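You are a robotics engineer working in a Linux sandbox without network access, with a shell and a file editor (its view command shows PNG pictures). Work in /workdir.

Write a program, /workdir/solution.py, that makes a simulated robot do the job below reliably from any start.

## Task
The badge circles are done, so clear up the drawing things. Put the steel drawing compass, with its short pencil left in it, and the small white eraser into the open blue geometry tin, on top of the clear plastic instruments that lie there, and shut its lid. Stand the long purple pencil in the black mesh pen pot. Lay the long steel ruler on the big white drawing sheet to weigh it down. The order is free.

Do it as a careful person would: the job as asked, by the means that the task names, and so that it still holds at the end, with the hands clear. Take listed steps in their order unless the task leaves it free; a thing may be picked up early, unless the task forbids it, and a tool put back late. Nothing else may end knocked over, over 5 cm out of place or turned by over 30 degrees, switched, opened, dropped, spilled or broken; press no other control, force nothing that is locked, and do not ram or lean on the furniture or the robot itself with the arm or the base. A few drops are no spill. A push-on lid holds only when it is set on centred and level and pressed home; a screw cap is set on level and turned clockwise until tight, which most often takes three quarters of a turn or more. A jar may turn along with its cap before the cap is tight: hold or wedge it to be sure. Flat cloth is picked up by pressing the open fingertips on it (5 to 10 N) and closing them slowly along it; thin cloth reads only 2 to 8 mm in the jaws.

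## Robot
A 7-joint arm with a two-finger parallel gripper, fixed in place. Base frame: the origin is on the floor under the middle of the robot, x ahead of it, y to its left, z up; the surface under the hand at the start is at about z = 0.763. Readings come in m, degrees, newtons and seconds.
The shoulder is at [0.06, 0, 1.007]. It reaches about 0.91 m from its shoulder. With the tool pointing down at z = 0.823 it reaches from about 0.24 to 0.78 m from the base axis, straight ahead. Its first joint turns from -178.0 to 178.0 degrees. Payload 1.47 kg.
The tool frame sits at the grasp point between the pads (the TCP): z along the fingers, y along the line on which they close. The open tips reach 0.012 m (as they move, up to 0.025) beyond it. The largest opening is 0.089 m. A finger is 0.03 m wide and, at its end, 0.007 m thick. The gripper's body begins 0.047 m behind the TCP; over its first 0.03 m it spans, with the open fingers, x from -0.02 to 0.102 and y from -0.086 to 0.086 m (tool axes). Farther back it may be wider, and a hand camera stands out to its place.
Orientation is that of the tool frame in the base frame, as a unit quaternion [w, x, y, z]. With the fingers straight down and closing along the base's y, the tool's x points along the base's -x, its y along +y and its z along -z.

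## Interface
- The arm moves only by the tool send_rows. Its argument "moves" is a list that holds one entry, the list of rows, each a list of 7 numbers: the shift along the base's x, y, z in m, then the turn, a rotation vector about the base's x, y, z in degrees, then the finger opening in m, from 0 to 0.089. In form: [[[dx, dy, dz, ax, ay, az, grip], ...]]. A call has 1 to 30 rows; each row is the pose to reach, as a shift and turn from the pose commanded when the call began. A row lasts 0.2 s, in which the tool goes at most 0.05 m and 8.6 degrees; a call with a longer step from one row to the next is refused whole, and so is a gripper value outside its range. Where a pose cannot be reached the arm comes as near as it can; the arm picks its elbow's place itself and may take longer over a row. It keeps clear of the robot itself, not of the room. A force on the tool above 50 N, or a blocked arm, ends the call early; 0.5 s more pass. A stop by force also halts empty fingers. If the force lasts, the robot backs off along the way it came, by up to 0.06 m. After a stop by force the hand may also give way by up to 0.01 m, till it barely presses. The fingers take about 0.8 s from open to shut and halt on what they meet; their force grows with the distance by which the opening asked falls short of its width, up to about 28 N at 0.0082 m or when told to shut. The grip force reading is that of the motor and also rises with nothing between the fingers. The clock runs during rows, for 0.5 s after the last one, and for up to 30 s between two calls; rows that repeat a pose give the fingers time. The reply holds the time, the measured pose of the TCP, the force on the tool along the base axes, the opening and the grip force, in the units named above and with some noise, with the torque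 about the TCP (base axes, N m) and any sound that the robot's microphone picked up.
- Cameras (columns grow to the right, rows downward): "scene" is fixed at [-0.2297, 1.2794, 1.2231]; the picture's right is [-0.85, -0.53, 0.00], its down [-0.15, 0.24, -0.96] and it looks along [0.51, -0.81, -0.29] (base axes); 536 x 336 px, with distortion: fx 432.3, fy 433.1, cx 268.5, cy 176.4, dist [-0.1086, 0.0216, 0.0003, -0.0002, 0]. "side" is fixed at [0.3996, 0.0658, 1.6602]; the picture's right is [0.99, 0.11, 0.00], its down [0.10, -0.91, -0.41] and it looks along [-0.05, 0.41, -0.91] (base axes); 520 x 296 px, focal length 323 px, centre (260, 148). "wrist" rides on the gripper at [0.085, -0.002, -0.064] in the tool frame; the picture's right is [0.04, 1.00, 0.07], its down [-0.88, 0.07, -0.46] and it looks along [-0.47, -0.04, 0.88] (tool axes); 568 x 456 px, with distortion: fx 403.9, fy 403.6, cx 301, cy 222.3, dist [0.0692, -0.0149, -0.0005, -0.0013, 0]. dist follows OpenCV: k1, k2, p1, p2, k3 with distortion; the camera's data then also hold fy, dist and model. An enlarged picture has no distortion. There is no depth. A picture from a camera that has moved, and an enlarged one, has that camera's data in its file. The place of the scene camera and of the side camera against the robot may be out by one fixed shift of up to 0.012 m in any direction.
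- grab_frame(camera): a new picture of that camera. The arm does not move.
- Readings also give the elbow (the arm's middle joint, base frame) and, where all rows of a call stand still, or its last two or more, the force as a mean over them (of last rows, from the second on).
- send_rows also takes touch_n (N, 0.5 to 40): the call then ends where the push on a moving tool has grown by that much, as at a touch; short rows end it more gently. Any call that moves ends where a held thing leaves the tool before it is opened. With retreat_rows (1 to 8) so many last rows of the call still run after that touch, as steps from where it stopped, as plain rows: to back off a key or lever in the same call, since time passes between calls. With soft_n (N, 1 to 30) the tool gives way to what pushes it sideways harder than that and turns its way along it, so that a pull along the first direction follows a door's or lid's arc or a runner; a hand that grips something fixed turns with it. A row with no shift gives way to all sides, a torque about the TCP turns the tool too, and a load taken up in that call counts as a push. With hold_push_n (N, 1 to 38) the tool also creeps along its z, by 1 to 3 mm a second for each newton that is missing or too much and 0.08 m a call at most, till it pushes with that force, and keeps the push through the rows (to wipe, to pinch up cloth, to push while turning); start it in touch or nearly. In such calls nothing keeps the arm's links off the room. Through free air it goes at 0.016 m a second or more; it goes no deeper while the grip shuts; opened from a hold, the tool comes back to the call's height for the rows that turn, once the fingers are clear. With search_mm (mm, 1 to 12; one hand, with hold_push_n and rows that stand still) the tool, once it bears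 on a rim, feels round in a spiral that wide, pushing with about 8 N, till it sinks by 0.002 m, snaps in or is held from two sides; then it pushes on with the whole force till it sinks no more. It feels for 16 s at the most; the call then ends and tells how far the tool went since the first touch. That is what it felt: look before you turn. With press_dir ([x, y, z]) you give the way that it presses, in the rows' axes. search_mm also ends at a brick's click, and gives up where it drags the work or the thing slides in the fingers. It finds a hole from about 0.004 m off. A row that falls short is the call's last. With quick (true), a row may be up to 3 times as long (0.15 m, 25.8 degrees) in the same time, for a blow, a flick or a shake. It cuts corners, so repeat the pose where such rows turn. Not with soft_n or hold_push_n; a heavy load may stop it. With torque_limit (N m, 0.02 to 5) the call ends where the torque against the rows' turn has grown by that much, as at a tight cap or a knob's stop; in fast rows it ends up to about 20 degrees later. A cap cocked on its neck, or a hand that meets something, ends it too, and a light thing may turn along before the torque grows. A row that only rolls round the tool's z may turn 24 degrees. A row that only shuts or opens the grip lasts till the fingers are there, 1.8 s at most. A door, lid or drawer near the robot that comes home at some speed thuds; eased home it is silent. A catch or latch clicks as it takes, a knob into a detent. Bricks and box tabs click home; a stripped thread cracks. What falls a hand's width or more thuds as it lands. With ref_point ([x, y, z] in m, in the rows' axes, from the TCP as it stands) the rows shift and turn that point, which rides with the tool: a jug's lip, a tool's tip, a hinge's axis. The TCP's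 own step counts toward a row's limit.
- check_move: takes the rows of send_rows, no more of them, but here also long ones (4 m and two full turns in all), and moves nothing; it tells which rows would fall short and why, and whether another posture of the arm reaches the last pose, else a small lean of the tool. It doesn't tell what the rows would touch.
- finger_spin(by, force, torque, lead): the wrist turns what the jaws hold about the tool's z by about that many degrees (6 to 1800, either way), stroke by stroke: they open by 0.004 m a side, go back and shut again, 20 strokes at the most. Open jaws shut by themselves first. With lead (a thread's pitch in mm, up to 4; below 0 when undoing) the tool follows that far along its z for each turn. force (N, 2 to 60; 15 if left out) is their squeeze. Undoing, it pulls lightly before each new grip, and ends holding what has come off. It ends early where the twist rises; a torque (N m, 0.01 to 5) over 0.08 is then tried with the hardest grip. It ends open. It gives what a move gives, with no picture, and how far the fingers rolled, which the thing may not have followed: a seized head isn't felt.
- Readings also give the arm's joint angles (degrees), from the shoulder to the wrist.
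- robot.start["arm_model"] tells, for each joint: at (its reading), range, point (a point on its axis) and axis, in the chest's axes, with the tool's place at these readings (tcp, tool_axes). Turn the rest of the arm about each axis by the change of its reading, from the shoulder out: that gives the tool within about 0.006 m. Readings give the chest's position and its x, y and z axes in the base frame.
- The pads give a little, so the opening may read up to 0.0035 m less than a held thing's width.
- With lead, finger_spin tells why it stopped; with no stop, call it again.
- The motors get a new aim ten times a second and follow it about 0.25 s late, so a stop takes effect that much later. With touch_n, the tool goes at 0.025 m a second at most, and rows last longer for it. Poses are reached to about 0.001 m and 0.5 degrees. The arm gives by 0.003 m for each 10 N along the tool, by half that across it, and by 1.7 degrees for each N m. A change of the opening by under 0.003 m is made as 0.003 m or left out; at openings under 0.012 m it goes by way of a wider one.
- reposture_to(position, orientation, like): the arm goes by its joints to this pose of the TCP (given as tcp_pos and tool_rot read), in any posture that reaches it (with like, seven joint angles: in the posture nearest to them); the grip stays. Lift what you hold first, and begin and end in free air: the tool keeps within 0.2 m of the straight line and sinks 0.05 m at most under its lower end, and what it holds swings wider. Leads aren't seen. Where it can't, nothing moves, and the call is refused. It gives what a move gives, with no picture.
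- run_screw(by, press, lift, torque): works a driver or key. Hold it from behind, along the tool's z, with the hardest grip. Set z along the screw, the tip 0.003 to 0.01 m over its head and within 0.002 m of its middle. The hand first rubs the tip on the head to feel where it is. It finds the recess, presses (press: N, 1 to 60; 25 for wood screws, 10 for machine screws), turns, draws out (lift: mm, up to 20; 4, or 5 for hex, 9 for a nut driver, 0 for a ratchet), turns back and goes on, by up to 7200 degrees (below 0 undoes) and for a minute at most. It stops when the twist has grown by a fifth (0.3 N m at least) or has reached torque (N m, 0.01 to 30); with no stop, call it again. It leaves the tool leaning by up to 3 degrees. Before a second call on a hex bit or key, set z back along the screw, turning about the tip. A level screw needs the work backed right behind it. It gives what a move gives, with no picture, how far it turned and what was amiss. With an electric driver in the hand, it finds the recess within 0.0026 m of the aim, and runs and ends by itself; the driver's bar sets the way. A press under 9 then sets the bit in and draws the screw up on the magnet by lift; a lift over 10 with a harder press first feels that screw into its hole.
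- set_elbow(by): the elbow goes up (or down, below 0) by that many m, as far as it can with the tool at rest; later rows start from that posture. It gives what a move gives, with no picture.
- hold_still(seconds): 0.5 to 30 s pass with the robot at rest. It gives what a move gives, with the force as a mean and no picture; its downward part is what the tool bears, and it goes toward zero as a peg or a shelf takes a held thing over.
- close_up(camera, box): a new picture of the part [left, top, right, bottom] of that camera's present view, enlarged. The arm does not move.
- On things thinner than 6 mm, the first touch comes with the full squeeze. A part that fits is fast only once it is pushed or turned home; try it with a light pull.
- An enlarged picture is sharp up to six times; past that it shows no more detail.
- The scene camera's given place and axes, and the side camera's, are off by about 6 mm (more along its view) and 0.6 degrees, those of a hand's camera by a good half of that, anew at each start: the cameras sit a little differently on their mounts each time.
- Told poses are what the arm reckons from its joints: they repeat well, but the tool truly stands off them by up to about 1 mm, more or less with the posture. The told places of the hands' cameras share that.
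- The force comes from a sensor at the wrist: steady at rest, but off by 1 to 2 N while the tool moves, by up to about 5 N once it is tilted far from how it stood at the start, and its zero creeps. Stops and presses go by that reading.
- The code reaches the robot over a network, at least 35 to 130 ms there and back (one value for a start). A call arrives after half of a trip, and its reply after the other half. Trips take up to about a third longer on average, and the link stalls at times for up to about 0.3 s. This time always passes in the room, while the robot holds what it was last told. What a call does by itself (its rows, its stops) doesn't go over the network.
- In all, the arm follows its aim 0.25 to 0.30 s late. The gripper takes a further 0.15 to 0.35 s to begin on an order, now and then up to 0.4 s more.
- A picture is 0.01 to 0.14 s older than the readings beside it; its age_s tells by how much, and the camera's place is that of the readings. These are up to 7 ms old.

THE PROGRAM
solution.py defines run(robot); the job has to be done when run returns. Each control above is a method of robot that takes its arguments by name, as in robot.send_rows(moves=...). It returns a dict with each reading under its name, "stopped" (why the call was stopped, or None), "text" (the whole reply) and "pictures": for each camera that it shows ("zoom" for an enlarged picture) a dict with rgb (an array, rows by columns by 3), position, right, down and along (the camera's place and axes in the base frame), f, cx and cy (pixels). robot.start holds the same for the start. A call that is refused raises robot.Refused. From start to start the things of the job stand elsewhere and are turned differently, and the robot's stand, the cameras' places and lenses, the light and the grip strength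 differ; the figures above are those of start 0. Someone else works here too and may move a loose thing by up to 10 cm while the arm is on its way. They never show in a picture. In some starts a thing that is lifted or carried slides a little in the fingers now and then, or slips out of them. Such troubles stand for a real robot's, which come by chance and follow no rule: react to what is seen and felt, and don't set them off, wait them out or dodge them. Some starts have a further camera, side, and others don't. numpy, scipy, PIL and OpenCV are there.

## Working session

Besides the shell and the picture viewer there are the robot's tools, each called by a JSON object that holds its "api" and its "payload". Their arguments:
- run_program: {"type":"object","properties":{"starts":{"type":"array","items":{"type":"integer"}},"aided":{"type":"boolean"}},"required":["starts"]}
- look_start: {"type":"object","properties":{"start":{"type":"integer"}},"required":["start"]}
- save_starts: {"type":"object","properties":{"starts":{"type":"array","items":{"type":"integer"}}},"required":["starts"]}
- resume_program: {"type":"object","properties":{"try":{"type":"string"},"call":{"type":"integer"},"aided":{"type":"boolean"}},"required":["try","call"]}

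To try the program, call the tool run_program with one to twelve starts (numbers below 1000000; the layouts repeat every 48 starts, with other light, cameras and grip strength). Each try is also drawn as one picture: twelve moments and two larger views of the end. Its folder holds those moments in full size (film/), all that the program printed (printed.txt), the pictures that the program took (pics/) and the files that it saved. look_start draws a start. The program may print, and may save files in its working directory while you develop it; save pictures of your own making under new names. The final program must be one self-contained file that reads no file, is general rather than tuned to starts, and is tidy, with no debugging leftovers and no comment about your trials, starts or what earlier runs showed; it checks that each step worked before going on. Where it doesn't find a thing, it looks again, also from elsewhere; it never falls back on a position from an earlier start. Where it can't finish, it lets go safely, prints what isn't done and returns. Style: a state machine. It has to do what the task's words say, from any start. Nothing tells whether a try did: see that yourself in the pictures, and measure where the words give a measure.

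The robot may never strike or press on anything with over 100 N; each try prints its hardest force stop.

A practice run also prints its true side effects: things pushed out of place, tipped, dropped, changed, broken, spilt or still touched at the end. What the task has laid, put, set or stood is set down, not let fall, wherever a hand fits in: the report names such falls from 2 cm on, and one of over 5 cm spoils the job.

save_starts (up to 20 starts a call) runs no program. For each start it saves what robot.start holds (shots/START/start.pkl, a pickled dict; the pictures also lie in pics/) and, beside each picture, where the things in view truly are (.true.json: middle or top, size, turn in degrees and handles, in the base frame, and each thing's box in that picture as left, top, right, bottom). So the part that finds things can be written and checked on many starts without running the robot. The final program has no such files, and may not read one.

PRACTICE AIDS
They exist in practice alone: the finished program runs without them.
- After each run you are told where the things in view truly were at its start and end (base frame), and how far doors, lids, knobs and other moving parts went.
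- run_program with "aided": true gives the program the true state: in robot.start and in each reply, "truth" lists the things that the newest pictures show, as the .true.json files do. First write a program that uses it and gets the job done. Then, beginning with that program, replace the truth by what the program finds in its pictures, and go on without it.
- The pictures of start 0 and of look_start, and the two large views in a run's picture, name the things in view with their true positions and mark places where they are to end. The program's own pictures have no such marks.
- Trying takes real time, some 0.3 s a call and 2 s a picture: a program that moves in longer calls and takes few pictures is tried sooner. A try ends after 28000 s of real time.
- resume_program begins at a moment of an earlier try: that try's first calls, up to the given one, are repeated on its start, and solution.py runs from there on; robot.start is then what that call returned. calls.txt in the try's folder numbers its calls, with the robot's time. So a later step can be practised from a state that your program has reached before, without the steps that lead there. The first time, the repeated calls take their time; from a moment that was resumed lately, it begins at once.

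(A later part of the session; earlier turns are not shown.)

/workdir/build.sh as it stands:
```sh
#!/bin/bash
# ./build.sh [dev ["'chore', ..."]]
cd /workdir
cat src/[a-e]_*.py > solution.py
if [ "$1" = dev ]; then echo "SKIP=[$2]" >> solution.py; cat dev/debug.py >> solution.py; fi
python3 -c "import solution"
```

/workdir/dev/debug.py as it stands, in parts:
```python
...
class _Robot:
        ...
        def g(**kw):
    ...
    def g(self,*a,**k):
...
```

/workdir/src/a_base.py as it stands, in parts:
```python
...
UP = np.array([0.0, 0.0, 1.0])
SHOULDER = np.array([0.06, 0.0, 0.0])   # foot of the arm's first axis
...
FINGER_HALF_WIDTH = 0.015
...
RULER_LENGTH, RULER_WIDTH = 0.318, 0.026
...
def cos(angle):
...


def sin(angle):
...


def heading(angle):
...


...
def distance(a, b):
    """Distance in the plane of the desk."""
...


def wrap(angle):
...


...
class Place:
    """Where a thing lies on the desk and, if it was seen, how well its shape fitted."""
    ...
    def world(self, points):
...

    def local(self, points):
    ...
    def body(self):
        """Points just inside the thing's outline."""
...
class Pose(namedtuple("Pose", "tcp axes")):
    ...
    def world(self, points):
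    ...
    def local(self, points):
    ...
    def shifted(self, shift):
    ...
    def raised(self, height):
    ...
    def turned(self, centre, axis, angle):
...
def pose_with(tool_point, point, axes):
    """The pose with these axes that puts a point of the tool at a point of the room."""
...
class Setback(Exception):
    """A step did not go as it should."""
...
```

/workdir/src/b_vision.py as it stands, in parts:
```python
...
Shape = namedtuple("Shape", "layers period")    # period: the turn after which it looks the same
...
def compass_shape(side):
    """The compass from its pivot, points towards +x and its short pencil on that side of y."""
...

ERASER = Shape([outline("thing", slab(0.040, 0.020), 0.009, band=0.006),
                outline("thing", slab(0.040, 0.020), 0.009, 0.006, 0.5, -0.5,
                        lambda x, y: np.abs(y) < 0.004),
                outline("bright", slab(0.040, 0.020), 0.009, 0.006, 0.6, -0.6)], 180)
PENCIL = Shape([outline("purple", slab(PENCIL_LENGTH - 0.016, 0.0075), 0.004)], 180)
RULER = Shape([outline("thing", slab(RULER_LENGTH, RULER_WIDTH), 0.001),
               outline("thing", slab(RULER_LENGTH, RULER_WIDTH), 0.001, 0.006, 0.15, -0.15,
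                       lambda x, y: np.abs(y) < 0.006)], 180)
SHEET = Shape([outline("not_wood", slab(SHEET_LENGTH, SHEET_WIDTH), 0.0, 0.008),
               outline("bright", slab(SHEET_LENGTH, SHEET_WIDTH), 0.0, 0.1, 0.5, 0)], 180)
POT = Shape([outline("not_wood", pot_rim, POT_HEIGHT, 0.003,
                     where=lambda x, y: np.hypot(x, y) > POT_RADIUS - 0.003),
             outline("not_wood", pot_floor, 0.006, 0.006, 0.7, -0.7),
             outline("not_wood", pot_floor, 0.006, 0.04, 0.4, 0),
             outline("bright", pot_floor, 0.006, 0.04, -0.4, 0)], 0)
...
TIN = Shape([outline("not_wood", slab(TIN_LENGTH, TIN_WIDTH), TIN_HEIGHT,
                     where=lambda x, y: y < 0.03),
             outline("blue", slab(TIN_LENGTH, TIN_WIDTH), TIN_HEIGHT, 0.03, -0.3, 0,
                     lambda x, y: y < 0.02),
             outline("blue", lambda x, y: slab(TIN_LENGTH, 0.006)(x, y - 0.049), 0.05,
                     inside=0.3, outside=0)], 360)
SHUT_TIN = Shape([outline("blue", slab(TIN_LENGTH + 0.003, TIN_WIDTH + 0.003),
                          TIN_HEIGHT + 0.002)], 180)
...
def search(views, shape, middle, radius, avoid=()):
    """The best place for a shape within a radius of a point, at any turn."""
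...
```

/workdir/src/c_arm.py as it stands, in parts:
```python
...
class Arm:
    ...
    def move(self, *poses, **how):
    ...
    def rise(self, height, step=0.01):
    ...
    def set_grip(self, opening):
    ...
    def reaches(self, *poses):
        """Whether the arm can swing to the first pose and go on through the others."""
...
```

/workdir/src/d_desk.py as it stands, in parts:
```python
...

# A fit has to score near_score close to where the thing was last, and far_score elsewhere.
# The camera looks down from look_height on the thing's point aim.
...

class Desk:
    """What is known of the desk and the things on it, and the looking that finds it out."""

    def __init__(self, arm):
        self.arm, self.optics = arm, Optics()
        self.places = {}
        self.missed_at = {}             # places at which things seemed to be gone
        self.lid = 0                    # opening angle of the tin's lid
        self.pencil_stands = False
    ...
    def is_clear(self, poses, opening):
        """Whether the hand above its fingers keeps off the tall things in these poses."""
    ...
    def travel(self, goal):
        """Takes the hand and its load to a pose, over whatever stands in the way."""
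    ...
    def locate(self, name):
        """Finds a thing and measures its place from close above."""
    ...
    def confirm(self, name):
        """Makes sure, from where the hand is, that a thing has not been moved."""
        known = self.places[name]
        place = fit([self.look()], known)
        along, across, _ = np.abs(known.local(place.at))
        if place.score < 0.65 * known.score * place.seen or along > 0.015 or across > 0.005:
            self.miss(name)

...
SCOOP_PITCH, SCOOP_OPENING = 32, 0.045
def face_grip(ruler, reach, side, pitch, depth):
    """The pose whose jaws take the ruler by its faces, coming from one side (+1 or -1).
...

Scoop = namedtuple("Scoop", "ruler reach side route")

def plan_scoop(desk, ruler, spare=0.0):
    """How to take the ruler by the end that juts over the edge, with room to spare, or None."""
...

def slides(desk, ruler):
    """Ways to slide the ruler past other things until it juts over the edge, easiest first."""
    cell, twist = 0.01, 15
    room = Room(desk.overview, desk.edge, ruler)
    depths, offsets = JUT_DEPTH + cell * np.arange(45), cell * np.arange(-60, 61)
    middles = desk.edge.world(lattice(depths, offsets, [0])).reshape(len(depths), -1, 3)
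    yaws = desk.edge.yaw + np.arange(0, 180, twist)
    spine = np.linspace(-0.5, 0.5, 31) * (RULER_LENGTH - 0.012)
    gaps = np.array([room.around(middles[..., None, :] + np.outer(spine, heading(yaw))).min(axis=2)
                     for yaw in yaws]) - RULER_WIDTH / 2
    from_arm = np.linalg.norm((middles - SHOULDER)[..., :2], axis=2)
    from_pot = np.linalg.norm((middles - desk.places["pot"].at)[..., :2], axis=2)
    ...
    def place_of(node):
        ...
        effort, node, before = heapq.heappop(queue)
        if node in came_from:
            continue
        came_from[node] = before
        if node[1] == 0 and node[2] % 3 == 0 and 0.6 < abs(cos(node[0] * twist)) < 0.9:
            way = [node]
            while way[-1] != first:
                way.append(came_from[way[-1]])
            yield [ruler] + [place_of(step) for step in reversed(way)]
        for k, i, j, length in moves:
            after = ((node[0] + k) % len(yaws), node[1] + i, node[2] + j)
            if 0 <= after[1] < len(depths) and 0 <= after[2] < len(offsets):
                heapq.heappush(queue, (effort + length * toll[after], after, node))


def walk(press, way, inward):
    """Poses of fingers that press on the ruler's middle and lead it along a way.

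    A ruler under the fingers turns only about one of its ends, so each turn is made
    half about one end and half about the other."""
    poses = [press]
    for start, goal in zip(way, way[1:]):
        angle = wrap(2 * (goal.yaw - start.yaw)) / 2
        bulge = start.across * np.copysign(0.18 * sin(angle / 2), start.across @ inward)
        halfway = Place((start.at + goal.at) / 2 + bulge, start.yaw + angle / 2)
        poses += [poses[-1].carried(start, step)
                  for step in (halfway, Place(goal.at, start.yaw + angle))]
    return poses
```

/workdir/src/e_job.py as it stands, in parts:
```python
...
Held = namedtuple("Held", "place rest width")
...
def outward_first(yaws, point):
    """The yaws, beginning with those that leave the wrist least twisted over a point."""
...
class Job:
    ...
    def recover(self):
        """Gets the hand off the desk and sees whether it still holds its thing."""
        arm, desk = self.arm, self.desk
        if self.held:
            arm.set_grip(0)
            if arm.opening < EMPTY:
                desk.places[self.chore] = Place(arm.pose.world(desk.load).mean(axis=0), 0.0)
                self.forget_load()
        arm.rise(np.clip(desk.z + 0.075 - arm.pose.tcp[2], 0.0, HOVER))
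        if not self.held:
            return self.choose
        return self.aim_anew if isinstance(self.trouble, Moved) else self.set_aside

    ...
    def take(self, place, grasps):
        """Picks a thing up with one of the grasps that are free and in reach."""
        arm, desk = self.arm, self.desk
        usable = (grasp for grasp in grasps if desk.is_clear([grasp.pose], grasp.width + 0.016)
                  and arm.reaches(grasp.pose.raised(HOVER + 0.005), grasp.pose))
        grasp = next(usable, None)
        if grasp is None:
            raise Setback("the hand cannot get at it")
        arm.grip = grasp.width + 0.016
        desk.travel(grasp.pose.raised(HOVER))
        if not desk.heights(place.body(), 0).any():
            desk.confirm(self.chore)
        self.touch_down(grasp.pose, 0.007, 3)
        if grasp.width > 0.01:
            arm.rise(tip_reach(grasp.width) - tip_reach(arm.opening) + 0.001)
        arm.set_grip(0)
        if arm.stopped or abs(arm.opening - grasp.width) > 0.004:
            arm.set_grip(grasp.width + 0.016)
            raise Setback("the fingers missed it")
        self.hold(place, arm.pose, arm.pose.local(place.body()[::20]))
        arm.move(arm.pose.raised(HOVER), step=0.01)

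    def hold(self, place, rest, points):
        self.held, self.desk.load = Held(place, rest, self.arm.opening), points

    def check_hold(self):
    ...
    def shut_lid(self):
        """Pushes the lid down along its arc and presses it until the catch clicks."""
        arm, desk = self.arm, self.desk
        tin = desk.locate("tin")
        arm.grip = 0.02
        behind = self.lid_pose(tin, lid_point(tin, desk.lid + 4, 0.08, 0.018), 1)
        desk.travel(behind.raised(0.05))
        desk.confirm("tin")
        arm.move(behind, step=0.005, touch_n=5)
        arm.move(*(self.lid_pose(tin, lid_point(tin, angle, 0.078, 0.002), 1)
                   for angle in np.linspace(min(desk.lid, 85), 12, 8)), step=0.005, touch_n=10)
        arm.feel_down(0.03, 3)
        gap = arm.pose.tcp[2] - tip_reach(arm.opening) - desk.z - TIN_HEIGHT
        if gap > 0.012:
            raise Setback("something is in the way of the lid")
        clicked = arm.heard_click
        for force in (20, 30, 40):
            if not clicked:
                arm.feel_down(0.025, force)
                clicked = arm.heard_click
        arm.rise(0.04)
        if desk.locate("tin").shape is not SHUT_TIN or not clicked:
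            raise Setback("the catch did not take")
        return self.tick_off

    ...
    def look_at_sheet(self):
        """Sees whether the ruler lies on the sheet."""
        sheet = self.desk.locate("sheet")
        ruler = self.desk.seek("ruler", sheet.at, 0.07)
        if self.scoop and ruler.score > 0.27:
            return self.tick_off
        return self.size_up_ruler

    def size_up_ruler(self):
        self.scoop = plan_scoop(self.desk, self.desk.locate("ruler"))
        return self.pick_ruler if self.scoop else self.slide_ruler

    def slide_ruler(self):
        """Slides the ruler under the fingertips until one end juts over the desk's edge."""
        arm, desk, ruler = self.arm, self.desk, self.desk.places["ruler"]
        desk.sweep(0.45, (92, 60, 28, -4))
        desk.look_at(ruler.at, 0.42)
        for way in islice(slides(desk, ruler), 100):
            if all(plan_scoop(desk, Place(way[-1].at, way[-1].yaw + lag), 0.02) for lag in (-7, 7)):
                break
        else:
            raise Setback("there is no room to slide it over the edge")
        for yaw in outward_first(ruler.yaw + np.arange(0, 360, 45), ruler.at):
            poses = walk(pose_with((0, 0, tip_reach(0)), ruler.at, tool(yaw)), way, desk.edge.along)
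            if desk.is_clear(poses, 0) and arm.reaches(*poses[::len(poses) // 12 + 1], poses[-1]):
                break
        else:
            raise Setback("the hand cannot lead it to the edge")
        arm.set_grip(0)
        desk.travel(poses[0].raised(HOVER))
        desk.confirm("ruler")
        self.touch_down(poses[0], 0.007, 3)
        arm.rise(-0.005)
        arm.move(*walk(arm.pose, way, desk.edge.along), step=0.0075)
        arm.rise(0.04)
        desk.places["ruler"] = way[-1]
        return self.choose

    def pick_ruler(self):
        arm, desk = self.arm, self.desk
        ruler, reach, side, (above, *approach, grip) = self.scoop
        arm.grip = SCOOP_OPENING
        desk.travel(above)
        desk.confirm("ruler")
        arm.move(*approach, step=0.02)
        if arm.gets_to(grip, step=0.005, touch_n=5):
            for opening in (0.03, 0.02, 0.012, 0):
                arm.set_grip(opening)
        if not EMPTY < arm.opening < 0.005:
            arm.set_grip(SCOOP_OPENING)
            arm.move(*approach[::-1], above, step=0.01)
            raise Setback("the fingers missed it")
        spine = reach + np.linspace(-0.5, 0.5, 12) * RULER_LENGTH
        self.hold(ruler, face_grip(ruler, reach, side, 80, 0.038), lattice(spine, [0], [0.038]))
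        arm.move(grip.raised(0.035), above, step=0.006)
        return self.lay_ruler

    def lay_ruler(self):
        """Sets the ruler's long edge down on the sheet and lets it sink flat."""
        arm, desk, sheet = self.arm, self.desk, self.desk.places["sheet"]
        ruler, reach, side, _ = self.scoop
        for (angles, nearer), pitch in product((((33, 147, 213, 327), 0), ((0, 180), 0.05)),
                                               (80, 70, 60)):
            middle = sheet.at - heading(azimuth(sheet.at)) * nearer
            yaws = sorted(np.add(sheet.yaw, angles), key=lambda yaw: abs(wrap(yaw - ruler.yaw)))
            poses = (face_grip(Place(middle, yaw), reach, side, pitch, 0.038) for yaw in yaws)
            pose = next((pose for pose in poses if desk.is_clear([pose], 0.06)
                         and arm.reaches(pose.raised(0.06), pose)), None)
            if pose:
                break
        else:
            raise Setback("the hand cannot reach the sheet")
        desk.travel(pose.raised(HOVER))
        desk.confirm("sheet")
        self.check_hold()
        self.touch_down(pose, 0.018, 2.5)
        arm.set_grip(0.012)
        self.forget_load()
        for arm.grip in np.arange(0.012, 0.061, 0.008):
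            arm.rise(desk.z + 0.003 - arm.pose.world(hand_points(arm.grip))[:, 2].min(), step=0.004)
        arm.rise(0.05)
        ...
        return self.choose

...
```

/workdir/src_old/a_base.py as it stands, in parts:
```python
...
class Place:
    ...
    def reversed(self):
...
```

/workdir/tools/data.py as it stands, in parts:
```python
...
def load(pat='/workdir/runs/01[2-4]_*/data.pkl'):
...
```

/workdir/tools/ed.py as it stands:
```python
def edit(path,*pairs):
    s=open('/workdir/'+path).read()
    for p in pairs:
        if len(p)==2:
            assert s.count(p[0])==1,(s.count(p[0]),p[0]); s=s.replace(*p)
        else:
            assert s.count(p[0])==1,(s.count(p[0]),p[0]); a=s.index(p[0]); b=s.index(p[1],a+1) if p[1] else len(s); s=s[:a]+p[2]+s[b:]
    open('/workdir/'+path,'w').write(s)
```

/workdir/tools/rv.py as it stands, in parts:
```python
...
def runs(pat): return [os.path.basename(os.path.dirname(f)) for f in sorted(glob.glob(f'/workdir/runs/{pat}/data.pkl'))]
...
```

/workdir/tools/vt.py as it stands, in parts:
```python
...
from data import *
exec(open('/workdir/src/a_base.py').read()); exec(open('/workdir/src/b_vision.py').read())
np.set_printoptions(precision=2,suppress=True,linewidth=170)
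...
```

View /workdir/tmp/m.png

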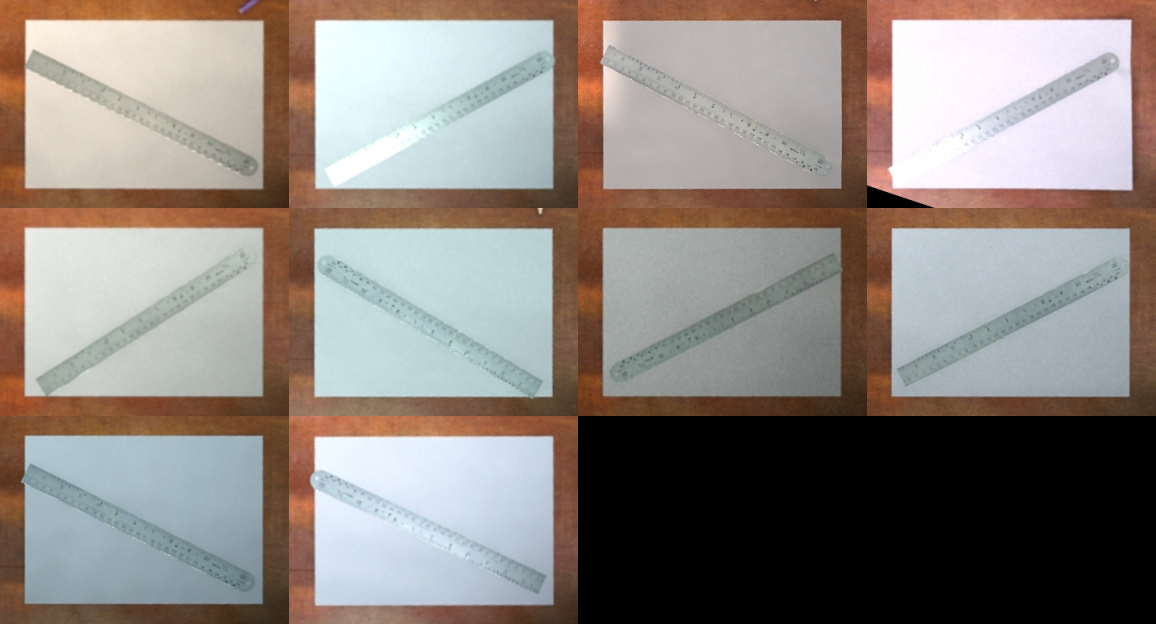

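```bash
cd /workdir && cat > tools/walks.py <<'EOF'
import sys; sys.path.insert(0,'/workdir/tools')
from rv import *
import re
for r in runs(sys.argv[1]):
    V=pickle.load(open(f'/workdir/runs/{r}/data.pkl','rb'))['views']
    m=re.search(r'edge (\S+) (\S+)',open(f'/workdir/runs/{r}/log.txt').read()); E=Place(heading(float(m[2]))*float(m[1]),float(m[2])); out=[]
    for i,v in enumerate(V):
        if v['tag']=='slide_ruler' and v['sub']=='confirm ruler':
            a=v['truth']['steel ruler']; nx=next(w for w in V[i+1:] if w['sub']=='locate ruler'); b=nx['truth']['steel ruler']; g=nx['known']['ruler']
            w=lambda x:wrap(2*x)/2
            out.append(f"asked {w(g[1]-a['yaw']):.0f} got {w(b['yaw']-a['yaw']):.0f} len {distance(a['centre'],g[0])*100:.0f}cm -> al {w(b['yaw']-E.yaw):.0f} in {E.local(b['centre'])[0]*1000:.0f} e {E.local(b['centre'])[1]*100:.0f}")
    print(r[4:],' | '.join(out))
EOF
python3 tools/walks.py '01[67]*'
```

```text
start1 asked 62 got 47 len 10cm -> al -45 in 32 e -6 | asked 15 got 12 len 0cm -> al -33 in 31 e -6
start14 asked -59 got -44 len 8cm -> al 45 in 33 e 6 | asked -15 got -12 len 0cm -> al 33 in 32 e 6
start19 asked -56 got -46 len 4cm -> al 55 in 35 e 18
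start26 asked -65 got -48 len 4cm -> al 47 in 33 e 12
start4 asked -51 got -39 len 9cm -> al 42 in 31 e 9
start6 asked -59 got -41 len 6cm -> al 48 in 29 e 12 | asked -18 got -14 len 0cm -> al 34 in 31 e 12
start8 asked 1 got 0 len 8cm -> al 85 in 83 e -6 | asked -55 got -43 len 10cm -> al 42 in 31 e 3 | asked -12 got -11 len 0cm -> al 31 in 32 e 3
start9 asked -34 got -24 len 7cm -> al 55 in 32 e 24
start10 asked 66 got 50 len 5cm -> al -46 in 32 e -6 | asked 16 got 12 len 3cm -> al -34 in 33 e -9
start11 asked -52 got -38 len 10cm -> al 44 in 31 e 6 | asked -14 got -12 len 0cm -> al 32 in 31 e 6
start12 asked 56 got 41 len 12cm -> al -60 in 30 e -33
start13 asked -57 got -43 len 4cm -> al 44 in 29 e 6 | asked -14 got -12 len 0cm -> al 32 in 33 e 6
start15 asked -33 got -23 len 1cm -> al 55 in 31 e 9 | asked -10 got -8 len 0cm -> al 47 in 31 e 9
start17 asked 58 got 44 len 4cm -> al -44 in 31 e 0
start26 asked -65 got -47 len 4cm -> al 48 in 33 e 12
start3 asked -48 got -33 len 3cm -> al 60 in 29 e 9 | asked -15 got -13 len 0cm -> al 47 in 31 e 9
start5 asked 58 got 44 len 2cm -> al -44 in 29 e -0
start7 asked 47 got 34 len 5cm -> al -58 in 31 e -18 | asked 13 got 11 len 0cm -> al -47 in 31 e -18
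```

```bash
cd /workdir && python3 - <<'EOF'
import sys; sys.path.insert(0,'tools')
from ed import edit
edit('src/d_desk.py',
("# A fit has to score near_score","class Desk",'''# A fit has to reach near_score close to where the thing was last, far_score elsewhere, and
# glimpse_score in the part that the camera sees from close by.
# To measure a thing, the camera looks down from look_height on its point aim.
Thing = namedtuple("Thing", "shapes near_score far_score glimpse_score look_height aim",
                   defaults=[(0, 0, 0)])
THINGS = {"tin": Thing([TIN, SHUT_TIN], 0.5, 0.55, 0.6, 0.36, (0, -0.045, 0)),
          "pot": Thing([POT], 0.34, 0.38, None, 0.36),
          "compass": Thing(COMPASSES, 0.45, 0.55, 0.35, 0.28, (0.035, 0, 0)),
          "eraser": Thing([ERASER], 0.65, 0.8, 0.35, 0.28),
          "pencil": Thing([PENCIL], 0.5, 0.6, 0.5, 0.30),
          "ruler": Thing([RULER], 0.45, 0.55, 0.35, 0.42),
          "sheet": Thing([SHEET], 0.6, 0.6, 0.7, 0.44)}


'''),
("        if place.score < 0.65 * known.score * place.seen or along > 0.015 or across > 0.005:","        if place.score < THINGS[name].glimpse_score * place.seen or along > 0.015 or across > 0.005:"),
('Scoop = namedtuple(','def slides(','''class Scoop:
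    """How the hand takes the ruler by the end that juts over the desk's edge."""

    def __init__(self, edge, ruler, spare=0.0):
        """With spare, the hand's route takes that much more room than it needs."""
        self.ruler = ruler = Place(ruler.at, ruler.yaw + 180 * (ruler.along @ edge.along > 0), RULER)
        slant, square = ruler.across @ edge.along, max(-ruler.along @ edge.along, 0.01)
        to_air = (edge.local(ruler.at)[0] + 0.024 * abs(slant) + 0.007) / square
        self.reach, self.side = max(to_air + FINGER_HALF_WIDTH, 0.075), -1 if slant > 0 else 1
        grip = self.pose(ruler, SCOOP_PITCH, 0.013).raised(0.005)
        beside = grip.shifted(self.side * ruler.across * (0.045 + spare) - UP * spare / 3)
        self.route = [self.pose(ruler).raised(0.045), beside.raised(0.04), beside, grip]
        self.wrist_room = distance(grip.world([0, 0, -0.25]), SHOULDER) - 0.15 - spare

    def pose(self, ruler, pitch=80, depth=0.028):
        """The pose with the jaws on the ruler's faces and its far edge at depth past the TCP."""
        z = -self.side * ruler.across * cos(pitch) - UP * sin(pitch)
        axes = np.column_stack([-ruler.along, np.cross(ruler.along, z), z])
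        far_edge = ruler.world([self.reach, -self.side * RULER_WIDTH / 2, 0])
        return pose_with((0, 0, depth), far_edge, axes)

    def is_possible(self, desk):
        return (self.reach < 0.13 and self.wrist_room > 0
                and desk.is_clear(self.route, SCOOP_OPENING) and desk.arm.reaches(*self.route))


'''),
('''until it juts over the edge, easiest first."""''','''until it juts over the edge, easiest first.

    Yields each way, a list of places, with its effort."""'''),
("            yield [ruler] + [place_of(step) for step in reversed(way)]","            yield [ruler] + [place_of(step) for step in reversed(way)], effort"),
("def walk(press",'''def plan_slide(desk, ruler):
    """The best way to a place where the ruler can be taken, even if it ends a little turned."""
    def cost(slide):
        way, effort = slide
        return effort + 500 * max(0.06 - Scoop(desk.edge, way[-1]).wrist_room, 0)

    for way, _ in sorted(islice(slides(desk, ruler), 100), key=cost):
        ends = (Place(way[-1].at, way[-1].yaw + error) for error in (-6, 6))
        if all(Scoop(desk.edge, end, spare=0.015).is_possible(desk) for end in ends):
            return way
    raise Setback("there is no room to slide it over the edge")


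def walk(press'''),
("0.18 * sin(angle / 2)","0.23 * sin(angle / 2)"))
edit('src/b_vision.py',("ERASER = Shape(","COMPASSES = [compass_shape(-1), compass_shape(1)]\nERASER = Shape("))
edit('src/e_job.py',
('''        self.scoop = plan_scoop(self.desk, self.desk.locate("ruler"))
        return self.pick_ruler if self.scoop else self.slide_ruler''','''        self.scoop = Scoop(self.desk.edge, self.desk.locate("ruler"))
        return self.pick_ruler if self.scoop.is_possible(self.desk) else self.slide_ruler'''),
("        for way in islice(slides","        for yaw in outward_first(ruler.yaw","        way = plan_slide(desk, ruler)\n"),
('''        arm, desk = self.arm, self.desk
        ruler, reach, side, (above, *approach, grip) = self.scoop
''','''        arm, desk, scoop = self.arm, self.desk, self.scoop
        above, *approach, grip = scoop.route
'''),
('''            for opening in (0.03, 0.02, 0.012, 0):
                arm.set_grip(opening)
''','''            for opening in (0.03, 0.02, 0.012):
                arm.set_grip(opening)
            arm.rise(0.003)
            arm.set_grip(0)
'''),
("        spine = reach + ","        arm.move(grip.raised(0.035)",'''        rest = scoop.pose(scoop.ruler)
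        self.hold(scoop.ruler, rest)
'''),
("self.hold(place, arm.pose, arm.pose.local(place.body()[::20]))","self.hold(place, arm.pose)"),
('''    def hold(self, place, rest, points):
        self.held, self.desk.load = Held(place, rest, self.arm.opening), points
''','''    def hold(self, place, rest):
        self.held = Held(place, rest, self.arm.opening)
        self.desk.load = rest.local(place.body()[::10])
'''),
("        rest = scoop.pose(scoop.ruler)\n        self.hold(scoop.ruler, rest)\n","        self.hold(scoop.ruler, scoop.pose(scoop.ruler))\n"),
("        ruler, reach, side, _ = self.scoop\n","        ruler = self.scoop.ruler\n"),
("face_grip(Place(middle, yaw), reach, side, pitch, 0.038)","self.scoop.pose(Place(middle, yaw), pitch)"),
('''        desk.travel(behind.raised(0.05))
        desk.confirm("tin")
''','''        desk.travel(behind.raised(0.05).shifted(-0.08 * tin.across))
        desk.confirm("tin")
        arm.move(behind.raised(0.05))
'''),
("ruler.score > 0.27:","ruler.score > 0.24:"),
)
EOF
./build.sh dev
```

```text
(no output)
```

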